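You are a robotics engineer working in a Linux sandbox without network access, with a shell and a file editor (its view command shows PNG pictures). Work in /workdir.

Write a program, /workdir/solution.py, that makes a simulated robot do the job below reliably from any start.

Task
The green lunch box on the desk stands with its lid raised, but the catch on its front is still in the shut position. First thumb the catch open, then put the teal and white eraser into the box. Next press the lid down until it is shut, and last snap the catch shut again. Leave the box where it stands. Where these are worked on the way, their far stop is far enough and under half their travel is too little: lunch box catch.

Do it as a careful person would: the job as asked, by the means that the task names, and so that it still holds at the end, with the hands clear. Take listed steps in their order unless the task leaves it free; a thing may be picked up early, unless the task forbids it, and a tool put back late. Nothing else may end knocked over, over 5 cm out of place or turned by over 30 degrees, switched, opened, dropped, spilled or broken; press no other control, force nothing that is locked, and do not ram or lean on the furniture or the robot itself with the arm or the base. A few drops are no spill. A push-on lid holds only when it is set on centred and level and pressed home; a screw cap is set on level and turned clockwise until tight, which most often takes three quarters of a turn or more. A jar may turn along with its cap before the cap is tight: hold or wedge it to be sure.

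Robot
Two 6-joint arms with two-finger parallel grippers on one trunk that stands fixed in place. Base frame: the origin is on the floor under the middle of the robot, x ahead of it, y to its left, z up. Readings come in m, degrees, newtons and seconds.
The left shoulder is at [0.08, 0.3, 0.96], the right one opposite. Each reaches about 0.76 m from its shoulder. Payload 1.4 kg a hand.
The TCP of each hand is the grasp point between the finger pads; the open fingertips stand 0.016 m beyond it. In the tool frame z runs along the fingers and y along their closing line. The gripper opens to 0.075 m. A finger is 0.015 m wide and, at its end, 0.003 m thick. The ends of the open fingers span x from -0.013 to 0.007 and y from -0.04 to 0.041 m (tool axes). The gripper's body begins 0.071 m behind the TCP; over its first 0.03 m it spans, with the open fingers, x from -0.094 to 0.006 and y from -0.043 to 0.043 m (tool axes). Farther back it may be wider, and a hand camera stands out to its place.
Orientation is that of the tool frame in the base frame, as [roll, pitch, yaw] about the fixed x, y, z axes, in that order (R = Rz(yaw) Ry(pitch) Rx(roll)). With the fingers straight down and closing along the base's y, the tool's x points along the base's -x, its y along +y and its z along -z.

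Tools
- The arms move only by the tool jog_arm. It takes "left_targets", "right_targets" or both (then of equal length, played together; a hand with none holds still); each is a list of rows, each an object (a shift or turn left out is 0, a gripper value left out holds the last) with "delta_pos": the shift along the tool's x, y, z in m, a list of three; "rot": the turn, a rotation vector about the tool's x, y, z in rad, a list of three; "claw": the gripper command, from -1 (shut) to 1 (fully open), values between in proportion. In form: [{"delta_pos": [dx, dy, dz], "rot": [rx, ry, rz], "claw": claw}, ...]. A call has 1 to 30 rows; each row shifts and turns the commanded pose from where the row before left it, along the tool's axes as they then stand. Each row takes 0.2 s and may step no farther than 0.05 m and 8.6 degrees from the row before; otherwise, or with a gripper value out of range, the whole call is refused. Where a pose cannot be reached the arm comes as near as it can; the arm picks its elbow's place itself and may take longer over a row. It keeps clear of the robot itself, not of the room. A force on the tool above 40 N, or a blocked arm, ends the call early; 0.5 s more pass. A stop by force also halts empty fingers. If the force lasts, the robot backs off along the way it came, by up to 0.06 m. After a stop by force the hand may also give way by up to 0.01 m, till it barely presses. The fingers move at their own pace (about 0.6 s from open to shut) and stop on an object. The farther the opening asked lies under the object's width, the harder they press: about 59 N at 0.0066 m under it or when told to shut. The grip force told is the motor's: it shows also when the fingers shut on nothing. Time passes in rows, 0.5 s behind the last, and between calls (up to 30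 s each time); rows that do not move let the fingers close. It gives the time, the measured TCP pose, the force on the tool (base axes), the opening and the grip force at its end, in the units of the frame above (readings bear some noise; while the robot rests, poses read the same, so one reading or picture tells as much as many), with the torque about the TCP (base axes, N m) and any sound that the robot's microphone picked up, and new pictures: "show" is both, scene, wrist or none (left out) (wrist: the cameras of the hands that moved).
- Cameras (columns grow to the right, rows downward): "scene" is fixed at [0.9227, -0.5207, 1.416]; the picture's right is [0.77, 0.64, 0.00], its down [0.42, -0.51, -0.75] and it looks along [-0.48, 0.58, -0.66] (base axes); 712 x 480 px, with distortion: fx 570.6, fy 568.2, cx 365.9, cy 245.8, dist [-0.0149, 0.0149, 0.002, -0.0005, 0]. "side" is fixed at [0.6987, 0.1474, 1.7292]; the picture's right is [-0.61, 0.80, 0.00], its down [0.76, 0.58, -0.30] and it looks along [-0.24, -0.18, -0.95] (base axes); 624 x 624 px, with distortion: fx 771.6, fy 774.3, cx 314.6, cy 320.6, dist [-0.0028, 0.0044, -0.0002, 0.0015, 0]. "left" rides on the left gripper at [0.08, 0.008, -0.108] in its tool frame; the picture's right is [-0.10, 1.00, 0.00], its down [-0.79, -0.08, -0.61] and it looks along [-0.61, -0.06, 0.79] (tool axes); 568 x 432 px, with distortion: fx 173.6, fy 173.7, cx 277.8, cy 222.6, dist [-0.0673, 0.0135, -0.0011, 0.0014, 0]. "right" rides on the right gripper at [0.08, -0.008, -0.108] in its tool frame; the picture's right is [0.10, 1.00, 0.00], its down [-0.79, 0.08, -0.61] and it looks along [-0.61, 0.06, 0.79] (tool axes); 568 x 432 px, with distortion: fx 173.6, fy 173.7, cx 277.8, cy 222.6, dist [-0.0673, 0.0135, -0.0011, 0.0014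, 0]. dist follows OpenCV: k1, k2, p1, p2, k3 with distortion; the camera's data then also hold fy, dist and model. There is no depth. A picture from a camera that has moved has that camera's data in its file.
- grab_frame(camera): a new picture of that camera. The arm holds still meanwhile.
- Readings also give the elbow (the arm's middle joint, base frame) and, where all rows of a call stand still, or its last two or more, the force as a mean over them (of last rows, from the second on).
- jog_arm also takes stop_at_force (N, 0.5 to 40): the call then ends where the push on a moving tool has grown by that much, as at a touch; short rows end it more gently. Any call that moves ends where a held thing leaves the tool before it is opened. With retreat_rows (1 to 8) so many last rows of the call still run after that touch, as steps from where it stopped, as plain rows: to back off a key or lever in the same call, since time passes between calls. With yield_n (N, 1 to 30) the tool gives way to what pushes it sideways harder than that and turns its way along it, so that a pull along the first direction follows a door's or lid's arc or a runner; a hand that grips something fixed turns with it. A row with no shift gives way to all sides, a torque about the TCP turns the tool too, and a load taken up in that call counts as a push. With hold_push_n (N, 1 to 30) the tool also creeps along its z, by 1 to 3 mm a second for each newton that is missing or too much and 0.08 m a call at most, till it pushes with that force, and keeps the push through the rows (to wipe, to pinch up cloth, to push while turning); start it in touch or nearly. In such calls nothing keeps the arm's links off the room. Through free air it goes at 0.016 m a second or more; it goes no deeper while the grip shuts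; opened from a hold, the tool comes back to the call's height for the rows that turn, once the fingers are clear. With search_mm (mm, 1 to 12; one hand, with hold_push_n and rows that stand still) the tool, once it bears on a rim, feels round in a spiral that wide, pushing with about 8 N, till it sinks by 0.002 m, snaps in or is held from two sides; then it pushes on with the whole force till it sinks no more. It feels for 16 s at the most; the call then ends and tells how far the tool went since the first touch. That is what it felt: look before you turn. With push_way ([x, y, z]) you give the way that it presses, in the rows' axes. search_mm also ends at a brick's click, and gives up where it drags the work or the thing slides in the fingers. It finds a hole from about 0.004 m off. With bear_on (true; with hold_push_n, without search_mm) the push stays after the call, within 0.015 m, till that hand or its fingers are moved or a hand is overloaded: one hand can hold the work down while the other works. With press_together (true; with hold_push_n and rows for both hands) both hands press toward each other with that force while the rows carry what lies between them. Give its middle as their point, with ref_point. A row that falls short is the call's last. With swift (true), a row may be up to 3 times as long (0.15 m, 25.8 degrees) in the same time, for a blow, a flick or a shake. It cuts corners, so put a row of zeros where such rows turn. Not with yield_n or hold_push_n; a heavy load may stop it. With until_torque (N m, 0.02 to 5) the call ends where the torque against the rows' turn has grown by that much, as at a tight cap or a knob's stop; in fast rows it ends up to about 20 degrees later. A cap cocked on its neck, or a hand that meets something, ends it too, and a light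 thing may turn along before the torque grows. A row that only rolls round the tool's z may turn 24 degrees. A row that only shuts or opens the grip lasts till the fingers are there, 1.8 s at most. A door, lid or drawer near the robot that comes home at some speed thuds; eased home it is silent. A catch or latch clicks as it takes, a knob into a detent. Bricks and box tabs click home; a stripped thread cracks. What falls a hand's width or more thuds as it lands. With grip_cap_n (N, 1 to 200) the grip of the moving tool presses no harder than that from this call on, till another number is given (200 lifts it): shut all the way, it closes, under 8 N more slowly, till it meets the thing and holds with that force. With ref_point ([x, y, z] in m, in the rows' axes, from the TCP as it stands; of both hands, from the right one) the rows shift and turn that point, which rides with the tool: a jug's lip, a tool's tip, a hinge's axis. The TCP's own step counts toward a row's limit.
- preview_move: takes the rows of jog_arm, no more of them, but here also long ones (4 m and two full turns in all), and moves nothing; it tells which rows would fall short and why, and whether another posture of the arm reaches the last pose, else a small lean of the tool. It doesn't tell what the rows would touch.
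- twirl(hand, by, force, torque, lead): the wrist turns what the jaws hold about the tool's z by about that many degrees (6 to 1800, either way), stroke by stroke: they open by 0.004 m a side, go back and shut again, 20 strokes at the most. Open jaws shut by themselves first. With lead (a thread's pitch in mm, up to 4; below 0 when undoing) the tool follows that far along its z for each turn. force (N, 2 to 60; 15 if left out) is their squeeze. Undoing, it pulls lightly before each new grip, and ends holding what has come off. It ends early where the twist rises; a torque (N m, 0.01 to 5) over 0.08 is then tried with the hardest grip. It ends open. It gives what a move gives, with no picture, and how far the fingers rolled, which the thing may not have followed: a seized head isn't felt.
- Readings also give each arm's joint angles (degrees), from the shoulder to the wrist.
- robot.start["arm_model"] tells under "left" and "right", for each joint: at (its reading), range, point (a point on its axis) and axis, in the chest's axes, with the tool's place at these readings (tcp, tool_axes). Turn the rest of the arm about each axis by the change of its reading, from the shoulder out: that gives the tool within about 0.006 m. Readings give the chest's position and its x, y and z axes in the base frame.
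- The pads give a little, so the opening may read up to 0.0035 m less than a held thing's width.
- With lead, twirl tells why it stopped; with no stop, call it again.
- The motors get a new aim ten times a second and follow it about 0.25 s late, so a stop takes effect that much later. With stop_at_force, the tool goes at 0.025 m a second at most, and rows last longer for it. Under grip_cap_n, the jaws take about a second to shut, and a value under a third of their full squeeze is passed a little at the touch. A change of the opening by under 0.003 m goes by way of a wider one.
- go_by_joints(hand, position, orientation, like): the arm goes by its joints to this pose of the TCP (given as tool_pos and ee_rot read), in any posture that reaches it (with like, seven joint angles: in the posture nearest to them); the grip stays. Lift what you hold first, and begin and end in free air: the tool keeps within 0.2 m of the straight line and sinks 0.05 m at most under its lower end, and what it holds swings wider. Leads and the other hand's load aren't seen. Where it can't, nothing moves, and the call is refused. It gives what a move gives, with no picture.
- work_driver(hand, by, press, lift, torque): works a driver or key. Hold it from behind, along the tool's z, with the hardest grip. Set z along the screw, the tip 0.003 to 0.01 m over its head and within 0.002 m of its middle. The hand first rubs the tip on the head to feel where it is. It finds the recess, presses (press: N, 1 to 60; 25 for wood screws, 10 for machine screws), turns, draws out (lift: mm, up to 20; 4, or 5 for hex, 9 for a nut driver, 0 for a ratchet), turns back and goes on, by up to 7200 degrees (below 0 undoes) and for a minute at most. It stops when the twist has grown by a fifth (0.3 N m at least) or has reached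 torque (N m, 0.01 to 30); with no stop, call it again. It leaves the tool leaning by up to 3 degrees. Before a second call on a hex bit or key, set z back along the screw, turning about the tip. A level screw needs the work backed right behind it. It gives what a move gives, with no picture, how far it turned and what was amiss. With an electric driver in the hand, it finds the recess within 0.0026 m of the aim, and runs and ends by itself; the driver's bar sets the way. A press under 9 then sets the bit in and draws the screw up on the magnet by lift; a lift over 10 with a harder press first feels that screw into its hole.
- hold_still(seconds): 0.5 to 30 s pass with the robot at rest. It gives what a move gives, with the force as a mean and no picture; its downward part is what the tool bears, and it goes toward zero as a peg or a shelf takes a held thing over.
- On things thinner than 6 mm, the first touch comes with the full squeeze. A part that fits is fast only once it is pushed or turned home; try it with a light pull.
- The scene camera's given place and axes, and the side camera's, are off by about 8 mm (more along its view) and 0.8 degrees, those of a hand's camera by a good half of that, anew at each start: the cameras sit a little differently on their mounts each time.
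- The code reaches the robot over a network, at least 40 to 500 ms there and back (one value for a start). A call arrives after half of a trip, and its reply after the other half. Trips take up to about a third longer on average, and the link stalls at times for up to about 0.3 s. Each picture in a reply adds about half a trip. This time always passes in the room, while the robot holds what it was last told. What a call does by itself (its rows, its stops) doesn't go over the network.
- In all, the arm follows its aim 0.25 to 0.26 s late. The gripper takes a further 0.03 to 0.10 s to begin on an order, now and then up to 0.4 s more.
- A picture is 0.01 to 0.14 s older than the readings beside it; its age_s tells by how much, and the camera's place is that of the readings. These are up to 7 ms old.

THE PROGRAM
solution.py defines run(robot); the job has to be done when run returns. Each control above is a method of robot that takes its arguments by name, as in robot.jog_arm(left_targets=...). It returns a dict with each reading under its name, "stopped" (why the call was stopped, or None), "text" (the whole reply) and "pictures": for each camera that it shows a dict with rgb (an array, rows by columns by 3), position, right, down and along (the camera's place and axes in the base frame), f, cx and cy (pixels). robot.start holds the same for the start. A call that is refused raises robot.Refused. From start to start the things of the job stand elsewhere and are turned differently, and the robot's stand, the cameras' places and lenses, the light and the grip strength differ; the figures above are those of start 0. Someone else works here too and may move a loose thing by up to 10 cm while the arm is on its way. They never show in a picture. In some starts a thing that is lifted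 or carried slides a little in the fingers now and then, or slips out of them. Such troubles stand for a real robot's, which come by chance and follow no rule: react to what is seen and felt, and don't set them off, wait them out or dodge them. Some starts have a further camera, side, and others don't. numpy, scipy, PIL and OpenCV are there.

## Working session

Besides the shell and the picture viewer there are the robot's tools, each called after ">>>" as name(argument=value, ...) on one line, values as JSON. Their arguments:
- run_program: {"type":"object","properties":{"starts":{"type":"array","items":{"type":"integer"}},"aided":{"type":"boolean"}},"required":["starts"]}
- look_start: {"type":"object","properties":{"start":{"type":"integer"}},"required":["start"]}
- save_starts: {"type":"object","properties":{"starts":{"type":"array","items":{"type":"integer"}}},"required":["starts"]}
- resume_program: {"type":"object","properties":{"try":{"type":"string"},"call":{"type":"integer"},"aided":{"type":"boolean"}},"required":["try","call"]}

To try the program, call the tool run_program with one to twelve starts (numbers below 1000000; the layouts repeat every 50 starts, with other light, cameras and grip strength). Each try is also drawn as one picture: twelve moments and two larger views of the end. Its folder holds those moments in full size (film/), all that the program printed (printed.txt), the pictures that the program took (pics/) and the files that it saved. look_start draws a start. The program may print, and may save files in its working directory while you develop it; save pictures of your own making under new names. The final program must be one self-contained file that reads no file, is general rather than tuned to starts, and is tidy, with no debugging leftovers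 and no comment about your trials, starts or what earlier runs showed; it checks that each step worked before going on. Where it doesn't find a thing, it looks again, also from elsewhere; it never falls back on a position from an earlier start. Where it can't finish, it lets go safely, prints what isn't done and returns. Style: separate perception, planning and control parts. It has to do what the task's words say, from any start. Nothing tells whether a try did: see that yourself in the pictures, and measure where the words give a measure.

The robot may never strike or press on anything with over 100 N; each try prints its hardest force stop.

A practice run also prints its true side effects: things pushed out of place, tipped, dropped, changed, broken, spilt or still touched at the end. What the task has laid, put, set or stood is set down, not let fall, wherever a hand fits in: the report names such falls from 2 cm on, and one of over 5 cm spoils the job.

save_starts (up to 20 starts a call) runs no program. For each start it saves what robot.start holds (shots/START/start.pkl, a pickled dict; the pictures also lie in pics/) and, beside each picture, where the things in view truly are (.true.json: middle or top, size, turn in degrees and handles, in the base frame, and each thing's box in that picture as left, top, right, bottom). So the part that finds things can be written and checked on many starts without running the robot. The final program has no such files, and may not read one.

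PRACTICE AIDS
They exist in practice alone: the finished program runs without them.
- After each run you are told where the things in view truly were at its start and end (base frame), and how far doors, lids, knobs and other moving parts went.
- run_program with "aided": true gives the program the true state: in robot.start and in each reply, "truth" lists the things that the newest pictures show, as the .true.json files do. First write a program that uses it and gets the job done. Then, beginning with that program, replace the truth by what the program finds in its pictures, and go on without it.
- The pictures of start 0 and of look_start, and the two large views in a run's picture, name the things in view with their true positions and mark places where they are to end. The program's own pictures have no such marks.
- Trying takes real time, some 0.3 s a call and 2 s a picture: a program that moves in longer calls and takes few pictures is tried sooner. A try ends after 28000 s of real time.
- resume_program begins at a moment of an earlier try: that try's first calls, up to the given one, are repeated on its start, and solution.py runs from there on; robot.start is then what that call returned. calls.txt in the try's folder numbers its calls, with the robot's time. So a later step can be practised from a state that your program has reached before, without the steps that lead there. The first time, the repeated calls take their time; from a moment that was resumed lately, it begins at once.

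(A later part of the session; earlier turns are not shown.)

```bash
cd /workdir; cat src/1_models.py src/4_control.py
```

```text
"""Open the lunch box's catch, put the eraser in, shut the lid and snap the catch shut.

Lengths are in metres, angles in degrees and forces in newtons. The box frame has its
origin on the desk under the middle of the box, x toward the hinge, y left and z up.
"""
import contextlib
import functools
import itertools
from typing import NamedTuple

import cv2
import numpy as np
from scipy.ndimage import gaussian_filter1d, map_coordinates
from scipy.spatial.distance import cdist
from scipy.spatial.transform import Rotation

SIDES = ("left", "right")
UP = np.array([0.0, 0.0, 1.0])


class Retry(Exception):
    """This attempt at a step has failed; the step may be begun again after a new look."""


class GiveUp(Exception):
    """The job cannot be carried on safely."""


# --------------------------------------------------------------------------------------
# Geometry
# --------------------------------------------------------------------------------------

def turn(vector):
    """Rotation matrix of a rotation vector in radians."""
    return cv2.Rodrigues(np.array(vector, float))[0]


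def turn_vector(matrix):
    return Rotation.from_matrix(matrix).as_rotvec()


def squared(matrix):
    """The rotation nearest to a matrix of rounded axes."""
    return Rotation.from_matrix(matrix).as_matrix()


def about_y(angle):
    return turn([0.0, np.radians(angle), 0.0])


def about_z(angle):
    return turn([0.0, 0.0, np.radians(angle)])


def aim(azimuth, tilt, roll=0.0):
    """Tool axes with the fingers leaning by tilt from straight down toward azimuth."""
    return about_z(azimuth) @ about_y(180.0 - tilt) @ about_z(roll)


def unit(vectors):
    return vectors / (np.linalg.norm(vectors, axis=-1, keepdims=True) + 1e-12)


def millimetres(*values):
    return np.array(values, float) / 1000.0


class Pose:
    """A rigid placement: origin p and axes R."""

    def __init__(self, p, R):
        self.p, self.R = np.array(p, float), R

    @classmethod
    def putting(cls, point, target, R):
        """The pose with axes R that puts its own point at target."""
        return cls(target - R @ point, R)

    def __matmul__(self, other):
        return Pose(self.out(other.p), self.R @ other.R)

    def out(self, points):
        return np.asarray(points) @ self.R.T + self.p

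    def into(self, points):
        return (points - self.p) @ self.R

    def inverse(self):
        return Pose(-self.p @ self.R, self.R.T)

    def shifted(self, shift):
        return Pose(self.p + shift, self.R)

    def nudged(self, change):
        """Shifted by change[:3] and turned about its origin by change[3:] radians."""
        return Pose(self.p + change[:3], turn(change[3:]) @ self.R)

    def toward(self, other, share):
        swing = turn(share * turn_vector(other.R @ self.R.T))
        return Pose(self.p + share * (other.p - self.p), swing @ self.R)

    def gap(self, other):
        """Distance and angle to another pose."""
        angle = np.linalg.norm(turn_vector(other.R @ self.R.T))
        return np.linalg.norm(other.p - self.p), np.degrees(angle)


def cuboid(low, high):
    return np.array(list(itertools.product(*zip(low, high))), float)


def rounded_ring(half_x, half_y, radius, z):
    """Points along a level rectangle with round corners."""
    points = []
    for quarter, (sx, sy) in enumerate([(1, 1), (-1, 1), (-1, -1), (1, -1)]):
        for angle in np.radians(90 * quarter + np.linspace(0, 90, 7)):
            points.append([sx * (half_x - radius) + radius * np.cos(angle),
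                           sy * (half_y - radius) + radius * np.sin(angle), z])
    return np.array(points)


# --------------------------------------------------------------------------------------
# Models of the things and of the robot
# --------------------------------------------------------------------------------------

DESK_HEIGHT = 0.76
FLOOR, RIM, LID_TOP = millimetres(2.5, 43, 74)
HINGE, PIVOT = millimetres(71, 0, 44), millimetres(-72, 0, 30)
LID_TRAVEL, CATCH_TRAVEL = 105.0, 80.0
BODY = np.vstack([rounded_ring(69, 105, 25, 43), rounded_ring(62.9, 98.9, 24, 6),
                  rounded_ring(60, 96, 20, 0)]) / 1000
LID_PARTS = [np.vstack([rounded_ring(68.5, 105, 25, 45.2), rounded_ring(65.6, 102, 22, 68.2),
                        rounded_ring(58, 94.4, 19, 73.8)]) / 1000 - millimetres(1.2, 0, 0),
             cuboid((-75.3, -32.7, 47.2), (-66, 32.7, 52.2)) / 1000]
CATCH_PARTS = [cuboid((-78, -15.8, 28), (-76, 15.8, 59.4)) / 1000,
               cuboid((-85.8, -15.8, 57.4), (-71.2, 15.8, 59.4)) / 1000]

ERASER_LENGTH, ERASER_WIDTH, ERASER_HEIGHT = millimetres(62, 22, 12)
SLEEVE_FROM, SLEEVE_TO = millimetres(-30.5, 9.5)
ERASER_BODY = cuboid((-ERASER_LENGTH / 2, -ERASER_WIDTH / 2, 0),
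                     (ERASER_LENGTH / 2, ERASER_WIDTH / 2, ERASER_HEIGHT))

FULL_OPENING = 0.075
TIP = millimetres(1, 0, 15)
FINGER_EDGES = [(millimetres(-3.8, -0.5, 14.8), millimetres(-44.6, 1.7, -28), 14),
                (millimetres(6, 2.7, 13.8), millimetres(5.8, 7.5, -12.1), 6),
                (millimetres(5.8, 7.5, -12.1), millimetres(7, 24.4, -55.2), 10)]


def lid_pose(angle):
    return Pose.putting(HINGE, HINGE, about_y(angle))


def catch_pose(angle):
    return Pose.putting(PIVOT, PIVOT, about_y(-angle))


def box_solids(lid, catch):
    """Corners of the convex parts of the box, in the box frame."""
    lid, catch = lid_pose(lid), catch_pose(catch)
    return [BODY] + [lid.out(p) for p in LID_PARTS] + [catch.out(p) for p in CATCH_PARTS]


def beads(first, last, count):
    """Spheres (x, y, z, radius) strung between two that are given in millimetres."""
    return np.linspace(first, last, count) / 1000


FINGER = np.vstack([beads((3, 1.5, 14, 2), (2, 4, -12, 4), 6),
                    beads((1, 5, -18, 5), (-4, 12, -58, 12), 5),
                    beads((-3, 1.5, 14, 2), (-43, 3, -28, 3), 8),
                    beads((-46, 5, -35, 5), (-72, 12, -60, 12), 4),
                    beads((-15, 5, -18, 5), (-40, 12, -58, 12), 4)])
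PALM = np.vstack([beads((x, -41, z, 9), (x, 41, z, 9), 6) for x in (-89, 1) for z in (-73, -97)]
                 + [beads((-68, y, -84, 17), (-20, y, -84, 17), 3) for y in (-33, 33)])
WRIST = np.vstack([millimetres(-84, 0, -115, 22), beads((-44, 0, -125, 34), (-44, 0, -230, 50), 4)])
CAMERA_STALK = np.vstack([beads((-10, 0, -120, 8), (70, 0, -118, 8), 6),
                          millimetres(87, 0, -117, 20)])
HAND_BODY = np.vstack([PALM, WRIST, CAMERA_STALK])
BEAM_ZONE = millimetres((-50, -450, 774), (193, 450, 885))


def finger_spheres(opening):
    finger = FINGER + [0, opening / 2, 0, 0]
    return [finger, finger * [1, -1, 1, 1]]


def placed(pose, spheres):
    return np.c_[pose.out(spheres[:, :3]), spheres[:, 3]]


class Chain:
    """Kinematics of one arm: a swivel, three parallel hinges, a wrist yaw and a roll."""

    JOINTS = [0, 1, 3, 4, 5, 6]

    def __init__(self, start, side):
        model = start["arm_model"][side]
        chest = Pose(start["chest position"], np.array(start["chest axes"]).T)
        self.side = side
        self.zero = np.array(model["at"])[self.JOINTS]
        self.limits = np.array(model["range"])[self.JOINTS]
        self.axes = unit(np.array(model["axis"])[self.JOINTS] @ chest.R.T)
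        self.points = chest.out(np.array(model["point"])[self.JOINTS])
        self.tool = chest @ Pose(model["tcp"], squared(np.array(model["tool_axes"]).T))

        hinge, yaw, roll = self.axes[[1, 4, 5]]
        self.wrist = self.points[5] + roll * ((self.points[4] - self.points[5]) @ roll)
        self.plane = squared(np.array([yaw, hinge, np.cross(yaw, hinge)]).T)
        self.yaw_offset = np.arcsin(-roll @ hinge)
        self.roll_axes = self.tool.R.T @ self.plane @ turn([self.yaw_offset, 0, 0])

    def frames(self, q):
        """The tool's pose, and each joint's axis with a point on it."""
        R, p, axes, points = np.eye(3), np.zeros(3), [], []
        for axis, point, angle in zip(self.axes, self.points, np.radians(q - self.zero)):
            axes.append(R @ axis)
            points.append(R @ point + p)
            R = R @ turn(axis * angle)
            p = points[-1] - R @ point
        return Pose(p, R) @ self.tool, np.array(axes), np.array(points)

    def forward(self, q):
        return self.frames(q)[0]

    def inverse(self, pose):
        """Joint angles for a pose; out of reach, the elbow comes out straight."""
        base, wrist = self.points[0], pose.out(self.tool.into(self.wrist))
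        swivel = np.radians(self.azimuth(wrist) - self.azimuth(self.wrist))
        unswivel = turn([0, 0, -swivel])
        M = self.plane.T @ unswivel @ pose.R @ self.roll_axes
        pitch, roll = np.arctan2(M[0, 2], M[2, 2]), np.arctan2(M[1, 0], M[1, 1])
        yaw = np.arcsin(np.clip(-M[1, 2], -1, 1)) - self.yaw_offset

        points = np.vstack([self.points[1:4], self.wrist, unswivel @ (wrist - base) + base])
        shoulder, elbow, cuff, rest, goal = points @ self.plane @ [1j, 0, 1]
        upper, fore = elbow - shoulder, cuff - elbow
        span = goal - (rest - cuff) * np.exp(1j * pitch) - shoulder
        cosine = (abs(span) ** 2 - abs(upper) ** 2 - abs(fore) ** 2) / (2 * abs(upper * fore))
        bend = np.arccos(np.clip(cosine, -1, 1)) - np.angle(fore / upper)
        lean = np.angle(span / (upper + fore * np.exp(1j * bend)))
        return self.zero + np.degrees([swivel * self.axes[0, 2], lean, bend,
                                       pitch - lean - bend, yaw, roll])

    def spare(self, q):
        """How far each joint is from its nearer limit."""
        return np.minimum(q - self.limits[:, 0], self.limits[:, 1] - q)

    def tip_levers(self, q):
        """Joint torques per newton at the fingertips."""
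        tool, axes, points = self.frames(q)
        return np.cross(axes, tool.out(TIP) - points)

    def link_spheres(self, q):
        """Spheres of the shoulder, the two long links and the motor beside the wrist."""
        tool, _, points = self.frames(q)
        wrist = tool.out(self.tool.into(self.wrist))
        ends = [points[1:3], points[2:4], (wrist, wrist + 0.07 * unit(points[4] - wrist))]
        share = np.arange(6)[:, None] / 5
        return [np.r_[points[1], 0.08][None]] + [np.c_[a + share * (b - a), np.full(6, 0.038)]
                                                 for a, b in ends]

    def azimuth(self, point):
        """Bearing of a point from the arm's base."""
        x, y = point[:2] - self.points[0, :2]
        return np.degrees(np.arctan2(y, x))

    def read_tool(self, reading):
        axes = Rotation.from_euler("xyz", reading[self.side + "_ee_rot"], degrees=True)
        return Pose(reading[self.side + "_tool_pos"], axes.as_matrix())

    def read_joints(self, reading):
        return self.inverse(self.read_tool(reading))


# --------------------------------------------------------------------------------------
# Control
# --------------------------------------------------------------------------------------

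class Rig:
    """The link to the robot: makes its calls and keeps the latest readings."""

    def __init__(self, robot):
        self.robot, self.reading, self.sounds = robot, robot.start, ""
        self.cameras = [name for name in ("scene", "side") if name in robot.start["pictures"]]
        self.world = World({side: Chain(robot.start, side) for side in SIDES})
        self.joints = {side: chain.read_joints(robot.start)
                       for side, chain in self.world.chains.items()}
        self.arms = {side: Arm(self, side) for side in SIDES}

    def call(self, name, **arguments):
        reply = getattr(self.robot, name)(**arguments)
        if "left_tool_pos" in reply:
            self.reading = reply
            for side, chain in self.world.chains.items():
                q = chain.read_joints(reply)
                if np.abs(q - self.joints[side]).max() > 0.1:
                    self.world.arm_moved(side, q - self.joints[side])
                self.joints[side] = q
        self.sounds += str(reply.get("heard", ""))
        return reply

    def view(self, name, reply=None):
        reply = reply or self.call("grab_frame", camera=name)
        openings = {side: arm.opening for side, arm in self.arms.items()}
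        return View(name, reply["pictures"][name], dict(self.joints), openings)

    def calibrate(self):
        """Find how the hand cameras sit, by watching the fingers open and shut."""
        views = {side: [] for side in SIDES}
        for claw in (0.9, 0.35, -0.2, -0.75):
            rows = [dict(claw=claw)] * 3
            reply = self.call("jog_arm", left_targets=rows, right_targets=rows, show="wrist")
            for side in SIDES:
                self.arms[side].claw = claw
                views[side].append(self.view(side, reply))
        for side, chain in self.world.chains.items():
            stated = chain.read_tool(self.reading).inverse() @ views[side][-1].stated
            self.world.mounts[side] = calibrate_mount(views[side], stated)


class Arm:
    """Moves one soft arm to true poses, leading its command by friction and by force."""

    STIFFNESS = np.array([80.0, 80.0, 80.0, 10.0, 10.0, 10.0])
    FRICTION_LAG = np.array([0.18, 0.62, 0.4, 0.33, 0.28, 0.22])
    MOST_BIAS = 0.7
    MOST_LEAD = (0.08, 14.0)
    BRISK, SLOW, GENTLE = 0.03, 0.01, 0.005

    def __init__(self, rig, side):
        self.rig, self.world, self.side = rig, rig.world, side
        self.chain = rig.world.chains[side]
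        self.command, self.claw = rig.joints[side], 1.0
        self.bias, self.lag, self.heading = np.zeros(6), self.FRICTION_LAG, np.zeros(6)
        self.adrift = False

    @property
    def q(self):
        return self.rig.joints[self.side]

    @property
    def opening(self):
        return self.rig.reading[self.side + "_opening"]

    @property
    def tool(self):
        return self.world.tool(self.side, self.q)

    @property
    def tip(self):
        return self.tool.out(TIP)

    def rows(self, start, goal, step):
        """Jog rows along a straight line in joint space, none longer than step."""
        for count in itertools.count(1):
            poses = [self.chain.forward(q) for q in np.linspace(start, goal, count + 1)]
            moves = [a.inverse() @ b for a, b in zip(poses, poses[1:])]
            if all(np.linalg.norm(move.p) <= step
                   and np.linalg.norm(turn_vector(move.R)) <= min(0.13, 6 * step)
                   for move in moves):
                return [dict(delta_pos=move.p.tolist(), rot=turn_vector(move.R).tolist(),
                             claw=self.claw) for move in moves]

    def send(self, commands, step, **options):
        """Play joint commands; a stop or a row out of reach ends the attempt."""
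        rows = []
        for command in commands:
            command = np.clip(command, self.chain.limits[:, 0] + 2, self.chain.limits[:, 1] - 2)
            rows += self.rows(self.command, command, step)
            self.command = command
        for first in range(0, len(rows), 30):
            reply = self.rig.call("jog_arm", **{self.side + "_targets": rows[first:first + 30]},
                                  **options)
            if reply["stopped"] or "out of reach" in reply["text"]:
                self.command, self.adrift = self.q, True
                raise Retry(reply["stopped"] or f"the {self.side} arm fell short of its way")

    def reseat(self):
        """After a stop the commanded pose is unsure; in free air, set it anew."""
        if self.adrift:
            pose = self.chain.forward(self.q)
            angles = Rotation.from_matrix(pose.R).as_euler("xyz", degrees=True)
            self.rig.call("go_by_joints", hand=self.side, position=pose.p.tolist(),
                          orientation=angles.tolist(),
                          like=list(self.rig.reading[self.side + "_joint angles"]))
            self.command, self.bias, self.adrift = self.chain.inverse(pose), np.zeros(6), False

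    def follow(self, path, step):
        """Go through joint readings; gives what the joints fall short of the last.

        Each leg first takes up the friction, so that all joints set off together.
        """
        commands, q, lead = [], self.q, None
        for goal in path:
            heading = np.sign(goal - q) * (np.abs(goal - q) > 0.08)
            if lead is None or np.any(heading != self.heading):
                self.heading, lead = heading, self.bias + heading * self.lag
                commands.append(q + lead)
            commands.append(goal + lead)
            q = goal
        self.send(commands, step)
        return q - self.q

    def learn(self, shortfall, share=1.0):
        """Lead later commands by what a move in free air fell short."""
        shortfall = share * np.clip(shortfall, -1, 1)
        self.bias = np.clip(self.bias + 0.7 * shortfall, -self.MOST_BIAS, self.MOST_BIAS)
        self.lag = np.clip(self.lag + 0.3 * shortfall * self.heading,
                           0.3 * self.FRICTION_LAG, 1.6 * self.FRICTION_LAG)

    def fly(self, path):
        """Go briskly through free air, and let the soft arm come to rest."""
        self.bias = self.bias / 2
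        self.learn(self.follow(path, self.BRISK), 0.5)
        self.rig.call("hold_still", seconds=2.0)

    def move(self, poses, step=SLOW):
        """Go through true poses along straight lines; gives the joints' shortfall."""
        path, start = [], self.tool
        for pose in poses:
            count = 1 + int(start.gap(pose)[0] / 0.025)
            path += [self.world.joints_for(self.side, start.toward(pose, (k + 1) / count))
                     for k in range(count)]
            start = pose
        return self.follow(path, step)

    def settle(self, pose, tolerance=0.0015, step=SLOW):
        """Move to a true pose in free air and take out what friction leaves of the way."""
        for _ in range(4):
            if np.linalg.norm(pose.out(TIP) - self.tip) < tolerance:
                break
            self.learn(self.move([pose], step))

    def press(self, pose, force, step=SLOW):
        """Lean on what the fingertips meet at a true pose, with up to a force in base axes.

        The command's lead is bounded, or the robot would take the arm for blocked.
        """
        q = self.world.joints_for(self.side, pose)
        lead = np.degrees(self.chain.tip_levers(q) @ force / self.STIFFNESS)
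        gap = self.chain.forward(q).gap(self.chain.forward(q + lead))
        lead /= max(1.0, *np.divide(gap, self.MOST_LEAD))
        self.send([q + self.bias + lead], step)

    def ease(self):
        """Take away the push while the hand stays where it is."""
        self.send([self.q + self.bias], self.SLOW)

    def set_opening(self, opening):
        """Ask for an opening, which the fingers take on during the next move."""
        self.claw = float(np.clip(2 * opening / FULL_OPENING - 1, -1, 1))

    def grip(self, opening, force=200):
        self.set_opening(opening)
        rows = [dict(claw=self.claw)] * 4
        self.rig.call("jog_arm", **{self.side + "_targets": rows}, grip_cap_n=force)
```

```bash
cd /workdir; cat src/2_perception.py
```

```text
# --------------------------------------------------------------------------------------
# Perception
# --------------------------------------------------------------------------------------

def tint(rgb, colour):
    """How green or teal each pixel is: in grey levels, and relative to its brightness."""
    r, g, b = np.moveaxis(rgb.astype(np.float32), -1, 0)
    if colour == "green":
        strength = g - np.maximum(r, b)
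    else:
        strength = g - r - 1.5 * np.maximum(0, np.abs(b - g) - 0.15 * g)
    return strength, strength / (g + 15)


def whiteness(rgb):
    """The logarithm of each pixel's darkest channel, so that differences ignore shade."""
    return np.log(rgb.min(2) + 20.0)


class View:
    """One picture with its lens, its stated pose and the arms' readings."""

    def __init__(self, name, picture, joints, openings):
        self.name, self.joints, self.openings = name, joints, openings
        self.rgb = picture["rgb"]
        axes = np.array([picture["right"], picture["down"], picture["along"]]).T
        self.stated = Pose(picture["position"], squared(axes))
        self.focal = np.array([picture["f"], picture.get("fy", picture["f"])])
        self.centre = np.array([picture["cx"], picture["cy"]])
        self.distortion = np.array(picture.get("dist", np.zeros(5)), float)
        self.tints = {colour: tint(self.rgb, colour) for colour in ("green", "teal")}
        self.free = np.ones(self.rgb.shape[:2], bool)

    def project(self, camera, points):
        """Pixels of points; those beside or behind the camera land outside the picture."""
        local = camera.into(points)
        depth = np.maximum(local[:, 2], np.hypot(local[:, 0], local[:, 1]) / 3.0 + 1e-6)
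        x, y = local[:, 0] / depth, local[:, 1] / depth
        k1, k2, p1, p2, k3 = self.distortion
        r = x * x + y * y
        gain = 1 + r * (k1 + r * (k2 + r * k3))
        bent = np.c_[x * gain + 2 * p1 * x * y + p2 * (r + 2 * x * x),
                     y * gain + 2 * p2 * x * y + p1 * (r + 2 * y * y)]
        return bent * self.focal + self.centre

    def paint(self, camera, solids):
        """Mask of the pixels that convex solids cover."""
        mask = np.zeros(self.free.shape, np.uint8)
        for corners in solids:
            if camera.into(corners)[:, 2].max() > 0.01:
                pixels = np.round(16 * self.project(camera, corners)).astype(np.int32)
                cv2.fillConvexPoly(mask, cv2.convexHull(pixels), 1, shift=4)
        return mask.view(bool)

    def shows(self, pixels):
        """Which pixels lie in the picture and are not covered by the robot."""
        return map_coordinates(self.free, pixels.T[::-1], order=0)


def cross_sections(image, pixels, normals, offsets):
    at = pixels[:, None] + offsets[None, :, None] * normals[:, None]
    return map_coordinates(image, [at[..., 1], at[..., 0]], order=1, cval=np.nan)


def normals_of(pixels, further):
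    along = unit(further - pixels)
    return np.c_[along[:, 1], -along[:, 0]]


def peak_offsets(slope, score, offsets):
    """Sub-pixel place of the slope's peak where each row scores best, and that score."""
    rows, best = np.arange(len(slope)), np.clip(score.argmax(1), 1, len(offsets) - 2)
    a, b, c = slope[rows, best - 1], slope[rows, best], slope[rows, best + 1]
    share = np.clip(0.5 * (a - c) / np.minimum(a - 2 * b + c, -1e-6), -1, 1)
    return offsets[best] + share * (offsets[1] - offsets[0]), score[rows, best]


def robust_step(residuals, x, prior, covariance, free, noise, outlier):
    """One Gauss-Newton step on x[free] under a Gaussian prior; gives state and covariance."""
    r, spread = residuals(x), np.sqrt(np.diag(covariance))
    J = np.zeros((len(r), len(x)))
    for k in free:
        J[:, k] = (residuals(x + 0.01 * spread[k] * np.eye(len(x))[k]) - r) / 0.01
    information = np.linalg.inv(covariance / np.outer(spread, spread))
    step = np.zeros(len(x))
    for _ in range(5):
        weight = 1 / (1 + ((r + J @ step) / outlier) ** 2) / noise ** 2
        after = np.linalg.inv(J.T @ (J * weight[:, None]) + information)
        step = -after @ (J.T @ (weight * r) + information @ ((x - prior) / spread))
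    return x + step * spread, after * np.outer(spread, spread)


class Outline:
    """Points along the silhouette of a union of convex solids, as a camera sees it."""

    SPACING = 4.0
    TINT_LIMITS = {"green": (0.1, 0.1), "teal": (0.06, 0.16)}

    def __init__(self, view, camera, solids):
        samples, fences = [], []
        for corners in solids:
            rays = unit(corners - camera.p)
            ahead = unit(rays.mean(0))
            down = unit(np.cross(ahead, camera.R[:, 0]))
            flat = rays @ np.array([np.cross(down, ahead), down, ahead]).T
            flat = flat[:, :2] / np.maximum(flat[:, 2:], 0.02)
            first = cv2.convexHull(flat.astype(np.float32), returnPoints=False).ravel()
            second = np.roll(first, -1)
            fence = np.cross(rays[first], rays[second])
            length = np.r_[0, np.cumsum(np.linalg.norm(fence, axis=1) * view.focal[0])]
            at = np.arange(self.SPACING / 2, length[-1], self.SPACING)
            k = np.searchsorted(length, at) - 1
            samples.append((first[k], second[k], (at - length[k]) / np.diff(length)[k]))
            fences.append(unit(fence))
        starts = np.cumsum([0] + [len(corners) for corners in solids])
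        self.first = np.concatenate([s[0] + n for s, n in zip(samples, starts)])
        self.second = np.concatenate([s[1] + n for s, n in zip(samples, starts)])
        self.share = np.concatenate([s[2] for s in samples])
        owner = np.repeat(np.arange(len(solids)), [len(s[0]) for s in samples])
        points = self.points(solids)
        keep, rays = view.shows(view.project(camera, points)), unit(points - camera.p)
        for k, fence in enumerate(fences):
            keep &= (owner == k) | ((rays @ fence.T).min(1) < -1.0 / view.focal[0])
        self.keep(keep)
        self.count = keep.sum()

    def keep(self, chosen):
        self.first, self.second = self.first[chosen], self.second[chosen]
        self.share = self.share[chosen]

    def points(self, solids, further=0.0):
        corners, share = np.vstack(solids), self.share[:, None] + further
        return corners[self.first] * (1 - share) + corners[self.second] * share

    def in_picture(self, view, camera, solids):
        """The points' pixels, and the outward normals there."""
        pixels = view.project(camera, self.points(solids))
        return pixels, normals_of(pixels, view.project(camera, self.points(solids, 0.01)))

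    def match(self, view, camera, solids, colour, reach):
        """Keep the points that have the colour's edge within reach, and note the edges."""
        pixels, normals = self.in_picture(view, camera, solids)
        offsets = np.arange(-reach - 3, reach + 3.01, 0.5)
        strength, relative = (cross_sections(image, pixels, normals, offsets)
                              for image in view.tints[colour])
        slope = -gaussian_filter1d(np.nan_to_num(strength), 1.5, axis=1, order=1)[:, 6:-6]
        inside, outside, offsets = relative[:, :-12], relative[:, 12:], offsets[6:-6]
        least_inside, most_outside = self.TINT_LIMITS[colour]
        border = (inside > least_inside) & (outside < most_outside) & (inside - outside > 0.1)
        score = border * slope * np.exp(-0.5 * (offsets / reach) ** 2)
        found, score = peak_offsets(slope, score, offsets)
        edges = pixels + found[:, None] * normals
        good = (score > 0.7) & view.shows(edges)
        self.keep(good)
        self.edges, self.normals = edges[good], normals[good]

    def misses(self, view, camera, solids):
        pixels = view.project(camera, self.points(solids))
        return ((pixels - self.edges) * self.normals).sum(1)


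def finger_edge_points(opening, further=0.0):
    points = np.vstack([a + (b - a) * (np.linspace(0.08, 0.92, count)[:, None] + further)
                        for a, b, count in FINGER_EDGES]) + [0, opening / 2, 0]
    return np.vstack([points, points * [1, -1, 1]])


def calibrate_mount(views, stated):
    """A hand camera's pose in its tool frame, from its fingers at several openings."""
    points = [finger_edge_points(view.openings[view.name]) for view in views]
    images = [np.sqrt(view.rgb.astype(np.float32) + 5) for view in views]

    def finger_slopes(k, camera, offsets):
        view = views[k]
        pixels = view.project(camera, points[k])
        further = finger_edge_points(view.openings[view.name], 0.01)
        normals = normals_of(pixels, view.project(camera, further))
        slopes = np.nan_to_num(np.linalg.norm(
            [[gaussian_filter1d(cross_sections(image[..., c], pixels, normals, offsets),
                                1.5, axis=1, order=1) for c in range(3)]
             for image in images], axis=1))
        background = np.median(np.delete(slopes, k, axis=0), axis=0)
        return pixels, normals, slopes[k], np.maximum(slopes[k] - background, 0)

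    offsets = np.arange(-45, 45.01, 0.5)
    grid = np.array(list(itertools.product(np.arange(-0.016, 0.0161, 0.001), repeat=3)))
    score = np.zeros(len(grid))
    for k, view in enumerate(views):
        pixels, normals, _, own = finger_slopes(k, stated, offsets)
        rates = np.array([((view.project(stated.shifted(shift), points[k]) - pixels)
                           * normals).sum(1) / 0.001 for shift in 0.001 * np.eye(3)])
        index = np.clip(np.round(2 * (grid @ rates - offsets[0])), 0, len(offsets) - 1)
        score += (own / (own + 0.15))[np.arange(len(own)), index.astype(int)].mean(1)

    x = np.r_[grid[score.argmax()], 0, 0, 0]
    covariance = np.diag([0.005] * 3 + [0.005] * 3) ** 2
    offsets = np.arange(-5, 5.01, 0.5)
    for _ in range(5):
        marks = []
        for k in range(len(views)):
            pixels, normals, slope, own = finger_slopes(k, stated.nudged(x), offsets)
            found, score = peak_offsets(slope, own * np.exp(-0.5 * (offsets / 2.5) ** 2),
                                        offsets)
            marks.append((pixels + found[:, None] * normals, normals, score > 0.04))

        def residuals(x):
            return np.concatenate(
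                [((view.project(stated.nudged(x), at) - edges) * normals).sum(1)[good]
                 for view, at, (edges, normals, good) in zip(views, points, marks)])

        x = robust_step(residuals, x, np.zeros(6), covariance, range(6), 1.0, 0.7)[0]
    return stated.nudged(x)


class Sighting(NamedTuple):
    """A place where a view shows something like the eraser."""

    score: float
    place: np.ndarray
    yaw: float
    view: View


def large_patches(mask, area):
    """The patches of a mask that have over so many cells or run out of its edge."""
    framed = np.pad(np.uint8(mask), 1, constant_values=1)
    _, patches, stats, _ = cv2.connectedComponentsWithStats(framed)
    large = (patches > 0) & (stats[patches, cv2.CC_STAT_AREA] > area)
    return (large | (patches == patches[0, 0]))[1:-1, 1:-1]


def sightings_near(sightings, place):
    return [seen for seen in sightings if np.linalg.norm((seen.place - place)[:2]) < 0.04]


def support(sightings):
    return sum(seen.score for seen in sightings)


class World:
    """A joint Gaussian estimate of the box, the eraser and the arms' and cameras' errors."""

    BOX, LID, CATCH, ERASER = [0, 1, 2, 3], 4, 5, [6, 7, 8]
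    ERRORS = {"left": list(range(9, 18)), "right": list(range(18, 27)),
              "scene": list(range(27, 33)), "side": list(range(33, 39))}
    ARM_SPREAD = [0.7, 0.7, 0.7, 2.0, 2.0, 2.0, 0.003, 0.003, 0.003]
    CAMERA_SPREAD = [0.008, 0.008, 0.008, 0.012, 0.012, 0.012]

    def __init__(self, chains):
        self.chains, self.mounts = chains, {}
        self.x = np.zeros(39)
        self.x[2], self.x[self.LID] = DESK_HEIGHT, 75.0
        self.P = np.diag([0.05, 0.05, 0.004, 20, 10, 10, 0.05, 0.05, 20]
                         + 2 * self.ARM_SPREAD + 2 * self.CAMERA_SPREAD) ** 2

    @property
    def lid(self):
        return self.x[self.LID]

    @property
    def catch(self):
        return self.x[self.CATCH]

    @property
    def desk(self):
        return self.x[2]

    @property
    def box_yaw(self):
        return self.x[3]

    def box(self, x=None):
        x = self.x if x is None else x
        return Pose(x[:3], about_z(x[3]))

    def eraser(self, x=None):
        x = self.x if x is None else x
        return Pose([x[6], x[7], x[2]], about_z(x[8]))

    def tool(self, side, q, x=None):
        """Where a tool truly is when its joints read q."""
        error = (self.x if x is None else x)[self.ERRORS[side]]
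        return self.chains[side].forward(q + error[:6]).shifted(error[6:])

    def joints_for(self, side, pose):
        """The joint readings at which a tool truly has a pose."""
        error = self.x[self.ERRORS[side]]
        return self.chains[side].inverse(pose.shifted(-error[6:])) - error[:6]

    def camera(self, view, x=None):
        x = self.x if x is None else x
        if view.name in SIDES:
            return self.tool(view.name, view.joints[view.name], x) @ self.mounts[view.name]
        return view.stated.nudged(x[self.ERRORS[view.name]])

    def in_box(self, points):
        """Whether points lie over the floor of the box."""
        return np.all(np.abs(self.box().into(points)[..., :2]) < (0.062, 0.098), axis=-1)

    def saved(self):
        return self.x.copy(), self.P.copy()

    def restore(self, saved):
        self.x, self.P = saved[0].copy(), saved[1].copy()

    def forget(self, index, spread):
        self.P[index, :] = self.P[:, index] = 0.0
        self.loosen(index, spread)

    def loosen(self, index, spread):
        self.P[index, index] += np.square(spread)

    def arm_moved(self, side, change):
        travel = np.abs(change)
        self.loosen(self.ERRORS[side], np.r_[0.05 + 0.01 * travel,
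                                             np.full(3, 2e-4 + 1e-5 * travel.sum())])

    def box_touched(self):
        self.loosen(self.BOX, [0.004, 0.004, 0.0, 2.0])

    def mask_robot(self, view):
        """Mark the pixels in which an arm may hide the things."""
        parts, rim = [], np.vstack([np.eye(3), -np.eye(3)])
        for side in SIDES:
            tool = self.tool(side, view.joints[side])
            hand = finger_spheres(view.openings[side]) + [PALM, WRIST[1:3]]
            if side != view.name:
                hand += [WRIST, CAMERA_STALK]
                parts += self.chains[side].link_spheres(view.joints[side])
            parts += [placed(tool, spheres) for spheres in hand]
        solids = [(part[:, None, :3] + (part[:, None, 3:] + 0.002) * rim).reshape(-1, 3)
                  for part in parts]
        view.free = ~view.paint(self.camera(view), solids)

    def box_shape(self, x):
        box = self.box(x)
        return [box.out(corners) for corners in box_solids(x[self.LID], x[self.CATCH])]

    def sleeve_shape_in(self, view):
        """The faces of the eraser's teal sleeve that a view shows, as a function of the state."""
        half, top = ERASER_WIDTH / 2, ERASER_HEIGHT
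        faces = [cuboid((SLEEVE_FROM, -half, top), (SLEEVE_TO, half, top))]
        across = self.eraser().into(self.camera(view).p)[1]
        if abs(across) > ERASER_WIDTH:
            y = np.sign(across) * half
            faces.append(cuboid((SLEEVE_FROM, y, 0), (SLEEVE_TO, y, top)))
        return lambda x: [self.eraser(x).out(face) for face in faces]

    def fit(self, views, colour, free, reaches):
        """Pull the green box or the teal sleeve onto its edges; tells if the outlines then fit."""
        prior, covariance = self.x.copy(), self.P
        free = sorted(set(free).union(*(self.ERRORS[view.name] for view in views)))
        for reach in reaches:
            outlines, shapes = [], []
            for view in views:
                shapes.append(self.box_shape if colour == "green" else self.sleeve_shape_in(view))
                camera, solids = self.camera(view), shapes[-1](self.x)
                outlines.append(Outline(view, camera, solids))
                outlines[-1].match(view, camera, solids, colour, reach)

            def misses(x):
                return [outline.misses(view, self.camera(view, x), shape(x))
                        for outline, view, shape in zip(outlines, views, shapes)]

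            self.x, self.P = robust_step(
                lambda x: np.concatenate(misses(x)), self.x, prior, covariance, free,
                max(1.0, reach / 3), 0.25 * reach)
        hits = np.array([np.sum(np.abs(miss) < 1.5) for miss in misses(self.x)])
        counts = np.array([outline.count for outline in outlines])
        close = np.array([view.name in SIDES for view in views]) & (counts >= 60)
        return (counts.sum() >= 10 and hits.sum() > 0.45 * counts.sum()
                and np.all(hits[close] > 0.35 * counts[close]))

    def green_cover(self, views):
        """A function of the state that scores how well the box covers the green areas."""
        maps = []
        for view in views:
            camera = self.camera(view)
            area = (np.linalg.norm(camera.p - self.box().p) / view.focal[0]) ** 2
            worth = np.where(view.tints["green"][1] > 0.1, area, -0.7 * area) * view.free
            maps.append((view, camera, worth))
        return lambda x: sum(worth[view.paint(camera, self.box_shape(x))].sum()
                             for view, camera, worth in maps)

    def scan(self, cover, index, values, least_gain=0.0):
        """Set one number of the state to the value that covers best, if that is a gain."""
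        states = np.repeat(self.x[None], len(values), axis=0)
        states[:, index] = values
        best = max(states, key=cover)
        if cover(best) > cover(self.x) + least_gain:
            self.x = best

    def fit_box(self, views, catch):
        """Pull the box, its lid and, on request, its catch onto the views; tells if they fit.

        A hand camera may show too little of the lid to tell that it has swung, and the
        catch is small and easily hidden.
        """
        overview = any(view.name not in SIDES for view in views)
        self.loosen(self.BOX + [self.LID], [0.001, 0.001, 0.0, 0.3, 8.0 if overview else 1.0])
        loose = self.P
        for view in views:
            self.mask_robot(view)
        if overview:
            self.scan(self.green_cover(views), self.LID, np.linspace(0, LID_TRAVEL, 15), 3e-4)
        free = self.BOX + [self.LID]
        fits = self.fit(views, "green", free, (25, 18, 12, 8, 5, 3, 3, 2))
        if catch:
            self.scan(self.green_cover(views), self.CATCH, np.linspace(0, CATCH_TRAVEL, 17))
            self.P = loose
            self.loosen(self.CATCH, 10.0)
            fits = self.fit(views, "green", free + [self.CATCH], (4, 3, 2))
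        self.x[self.LID] = np.clip(self.lid, 0, LID_TRAVEL)
        self.x[self.CATCH] = np.clip(self.catch, 0, CATCH_TRAVEL)
        self.forget(self.CATCH, 1.0)
        return fits

    def track_box(self, views, catch=False):
        """Update the estimate of a box that is about where it was; tells if it fits.

        If it does not fit at once, the joints of the arms that look may have some play.
        """
        before = self.saved()
        for play in (0.0, 1.5):
            for side in {view.name for view in views}.intersection(SIDES):
                self.loosen(self.ERRORS[side][:6], np.full(6, play))
            if self.fit_box(views, catch):
                return True
            self.restore(before)
        return False

    def desk_grid(self, height, pitch):
        """Points of the work area on a level above the desk, as rows of a map."""
        x, y = np.meshgrid(np.arange(0.28, 0.82, pitch), np.arange(-0.55, 0.55, pitch),
                           indexing="ij")
        return np.dstack([x, y, np.full(x.shape, self.desk + height)])

    def from_above(self, view, grid, image, outside=0):
        """An image laid out on a level grid of points."""
        pixels = view.project(self.camera(view), grid.reshape(-1, 3)).astype(np.float32)
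        return cv2.remap(image.astype(np.float32), pixels.reshape(*grid.shape[:2], 2), None,
                         cv2.INTER_LINEAR, borderValue=float(outside))

    def find_box(self, views):
        """Search the whole work area for the box; tells if it was found."""
        before = self.saved()
        grid, votes = self.desk_grid(0.06, 0.01), 0.0
        for view in views:
            self.mask_robot(view)
            votes += self.from_above(view, grid, view.tints["green"][1] > 0.1)
        votes = cv2.GaussianBlur(votes, (0, 0), 5)
        for _ in range(3):
            cell = np.unravel_index(votes.argmax(), votes.shape)
            votes[np.linalg.norm(grid - grid[cell], axis=2) < 0.1] = 0
            self.x[[0, 1, 3]] = *grid[cell][:2], 0.0
            cover = self.green_cover(views)
            for size in (0.02, 0.01, 0.005):
                steps = size * np.arange(-4, 5)
                for index, scale in ((0, 1), (1, 1), (3, 500), (0, 1), (1, 1)):
                    self.scan(cover, index, self.x[index] + scale * steps)
                self.scan(cover, self.LID, np.linspace(0, LID_TRAVEL, 15))
            self.loosen(self.BOX, [0.02, 0.02, 0.0, 10.0])
            if self.fit_box(views, catch=True):
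                return True
            self.restore(before)
        return False

    def open_to_view(self, view, grid):
        """Which points of a low grid neither the robot nor the box hides from a view."""
        self.mask_robot(view)
        camera, (body, *upper) = self.camera(view), self.box_shape(self.x)
        mouth = body[body[:, 2] > self.desk + RIM - 0.001]

        def covered(solids):
            return self.from_above(view, grid, view.paint(camera, solids)) > 0.5

        hidden = covered(upper) | np.where(self.in_box(grid), ~covered([mouth]), covered([body]))
        hidden = cv2.dilate(np.uint8(hidden), np.ones((5, 5), np.uint8)) > 0
        return (self.from_above(view, grid, view.free) > 0.5) & ~hidden

    def eraser_sightings(self, view):
        """The places where a view shows a teal sleeve with a white end."""
        pitch = 0.002
        grid = self.desk_grid(0.8 * ERASER_HEIGHT, pitch)
        teal, light = np.clip(view.tints["teal"][1], -0.15, 0.35), whiteness(view.rgb)
        teal, light = (self.from_above(view, grid, image, np.median(image))
                       for image in (teal, light))
        free = self.open_to_view(view, grid)
        teal[large_patches(teal > 0.18, 0.003 / pitch ** 2) | ~free] = 0

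        def mean(image, region):
            return cv2.filter2D(image, -1, (region / region.sum()).astype(np.float32))

        span = pitch * np.arange(-24, 25)
        patch = np.dstack(np.meshgrid(span, span, indexing="ij"))
        best, best_yaw = np.zeros(free.shape), np.zeros(free.shape)
        for yaw in range(0, 360, 15):
            along, across = np.moveaxis(patch @ about_z(yaw)[:2, :2], -1, 0)
            beyond = np.maximum(np.abs(along) - ERASER_LENGTH / 2,
                                np.abs(across) - ERASER_WIDTH / 2)
            sleeve = (beyond < 0) & (along < SLEEVE_TO)
            end = (beyond < -0.002) & (along > SLEEVE_TO + 0.002)
            around = (beyond > 0.004) & (beyond < 0.014)
            colour = mean(teal, sleeve) - np.maximum(mean(teal, around), mean(teal, end))
            white = mean(light, end) - 0.5 * (mean(light, sleeve) + mean(light, around))
            score = free * np.maximum(colour, 0) * np.clip(0.3 + 2 * white, 0, 1.5)
            best_yaw[score > best] = yaw
            best = np.maximum(best, score)
        sightings = []
        while best.max() > 0.1 and len(sightings) < 3:
            cell = np.unravel_index(best.argmax(), best.shape)
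            sightings.append(Sighting(best[cell], grid[cell], best_yaw[cell], view))
            best[np.linalg.norm(grid - grid[cell], axis=2) < 0.05] = 0
        return sightings

    def track_eraser(self, view, place):
        """Look for the eraser close to a place; tells if it is there."""
        return self.adopt(sightings_near(self.eraser_sightings(view), place))

    def find_eraser(self, views):
        """Search the whole work area for the eraser; tells if it was found."""
        sightings = [sighting for view in views for sighting in self.eraser_sightings(view)]
        groups = [sightings_near(sightings, sighting.place) for sighting in sightings]
        group = max(groups, key=support, default=[])
        return support(group) > 0.3 and self.adopt(group)

    def white_end_contrast(self, view, eraser):
        """How plainly a view shows the white end's outline for a pose of the eraser, or None."""
        camera, solids = self.camera(view), [eraser.out(ERASER_BODY)]
        outline = Outline(view, camera, solids)
        outline.keep(eraser.into(outline.points(solids))[:, 0] > SLEEVE_TO + 0.004)
        light = cross_sections(whiteness(view.rgb), *outline.in_picture(view, camera, solids),
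                               np.arange(-3.0, 4.0))
        steps = np.nan_to_num(light[:, :3].max(1) - light[:, 4:].min(1))
        return steps.mean() if len(steps) else None

    def orient_eraser(self, view):
        """Turn the eraser end for end about its sleeve if the white end shows better so."""
        turned = self.eraser() @ Pose([SLEEVE_FROM + SLEEVE_TO, 0, 0], about_z(180))
        now, then = (self.white_end_contrast(view, pose) for pose in (self.eraser(), turned))
        if None not in (now, then) and then > now + 0.1:
            self.x[self.ERASER] = *turned.p[:2], self.x[self.ERASER][2] + 180

    def adopt(self, sightings):
        """Take the eraser's place from sightings that are plain or fit the sleeve's edges."""
        before, sightings = self.saved(), sorted(sightings, key=lambda seen: -seen.score)

        def place(sighting):
            self.x[self.ERASER] = *sighting.place[:2], sighting.yaw
            self.forget(self.ERASER, [0.01, 0.01, 15.0])

        for sighting in sightings:
            place(sighting)
            if self.fit([sighting.view], "teal", self.ERASER, (8, 5, 4, 3, 2)):
                self.orient_eraser(sighting.view)
                return True
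            self.restore(before)
        plain = support(sightings) > 0.25
        if plain:
            place(sightings[0])
        return plain
```

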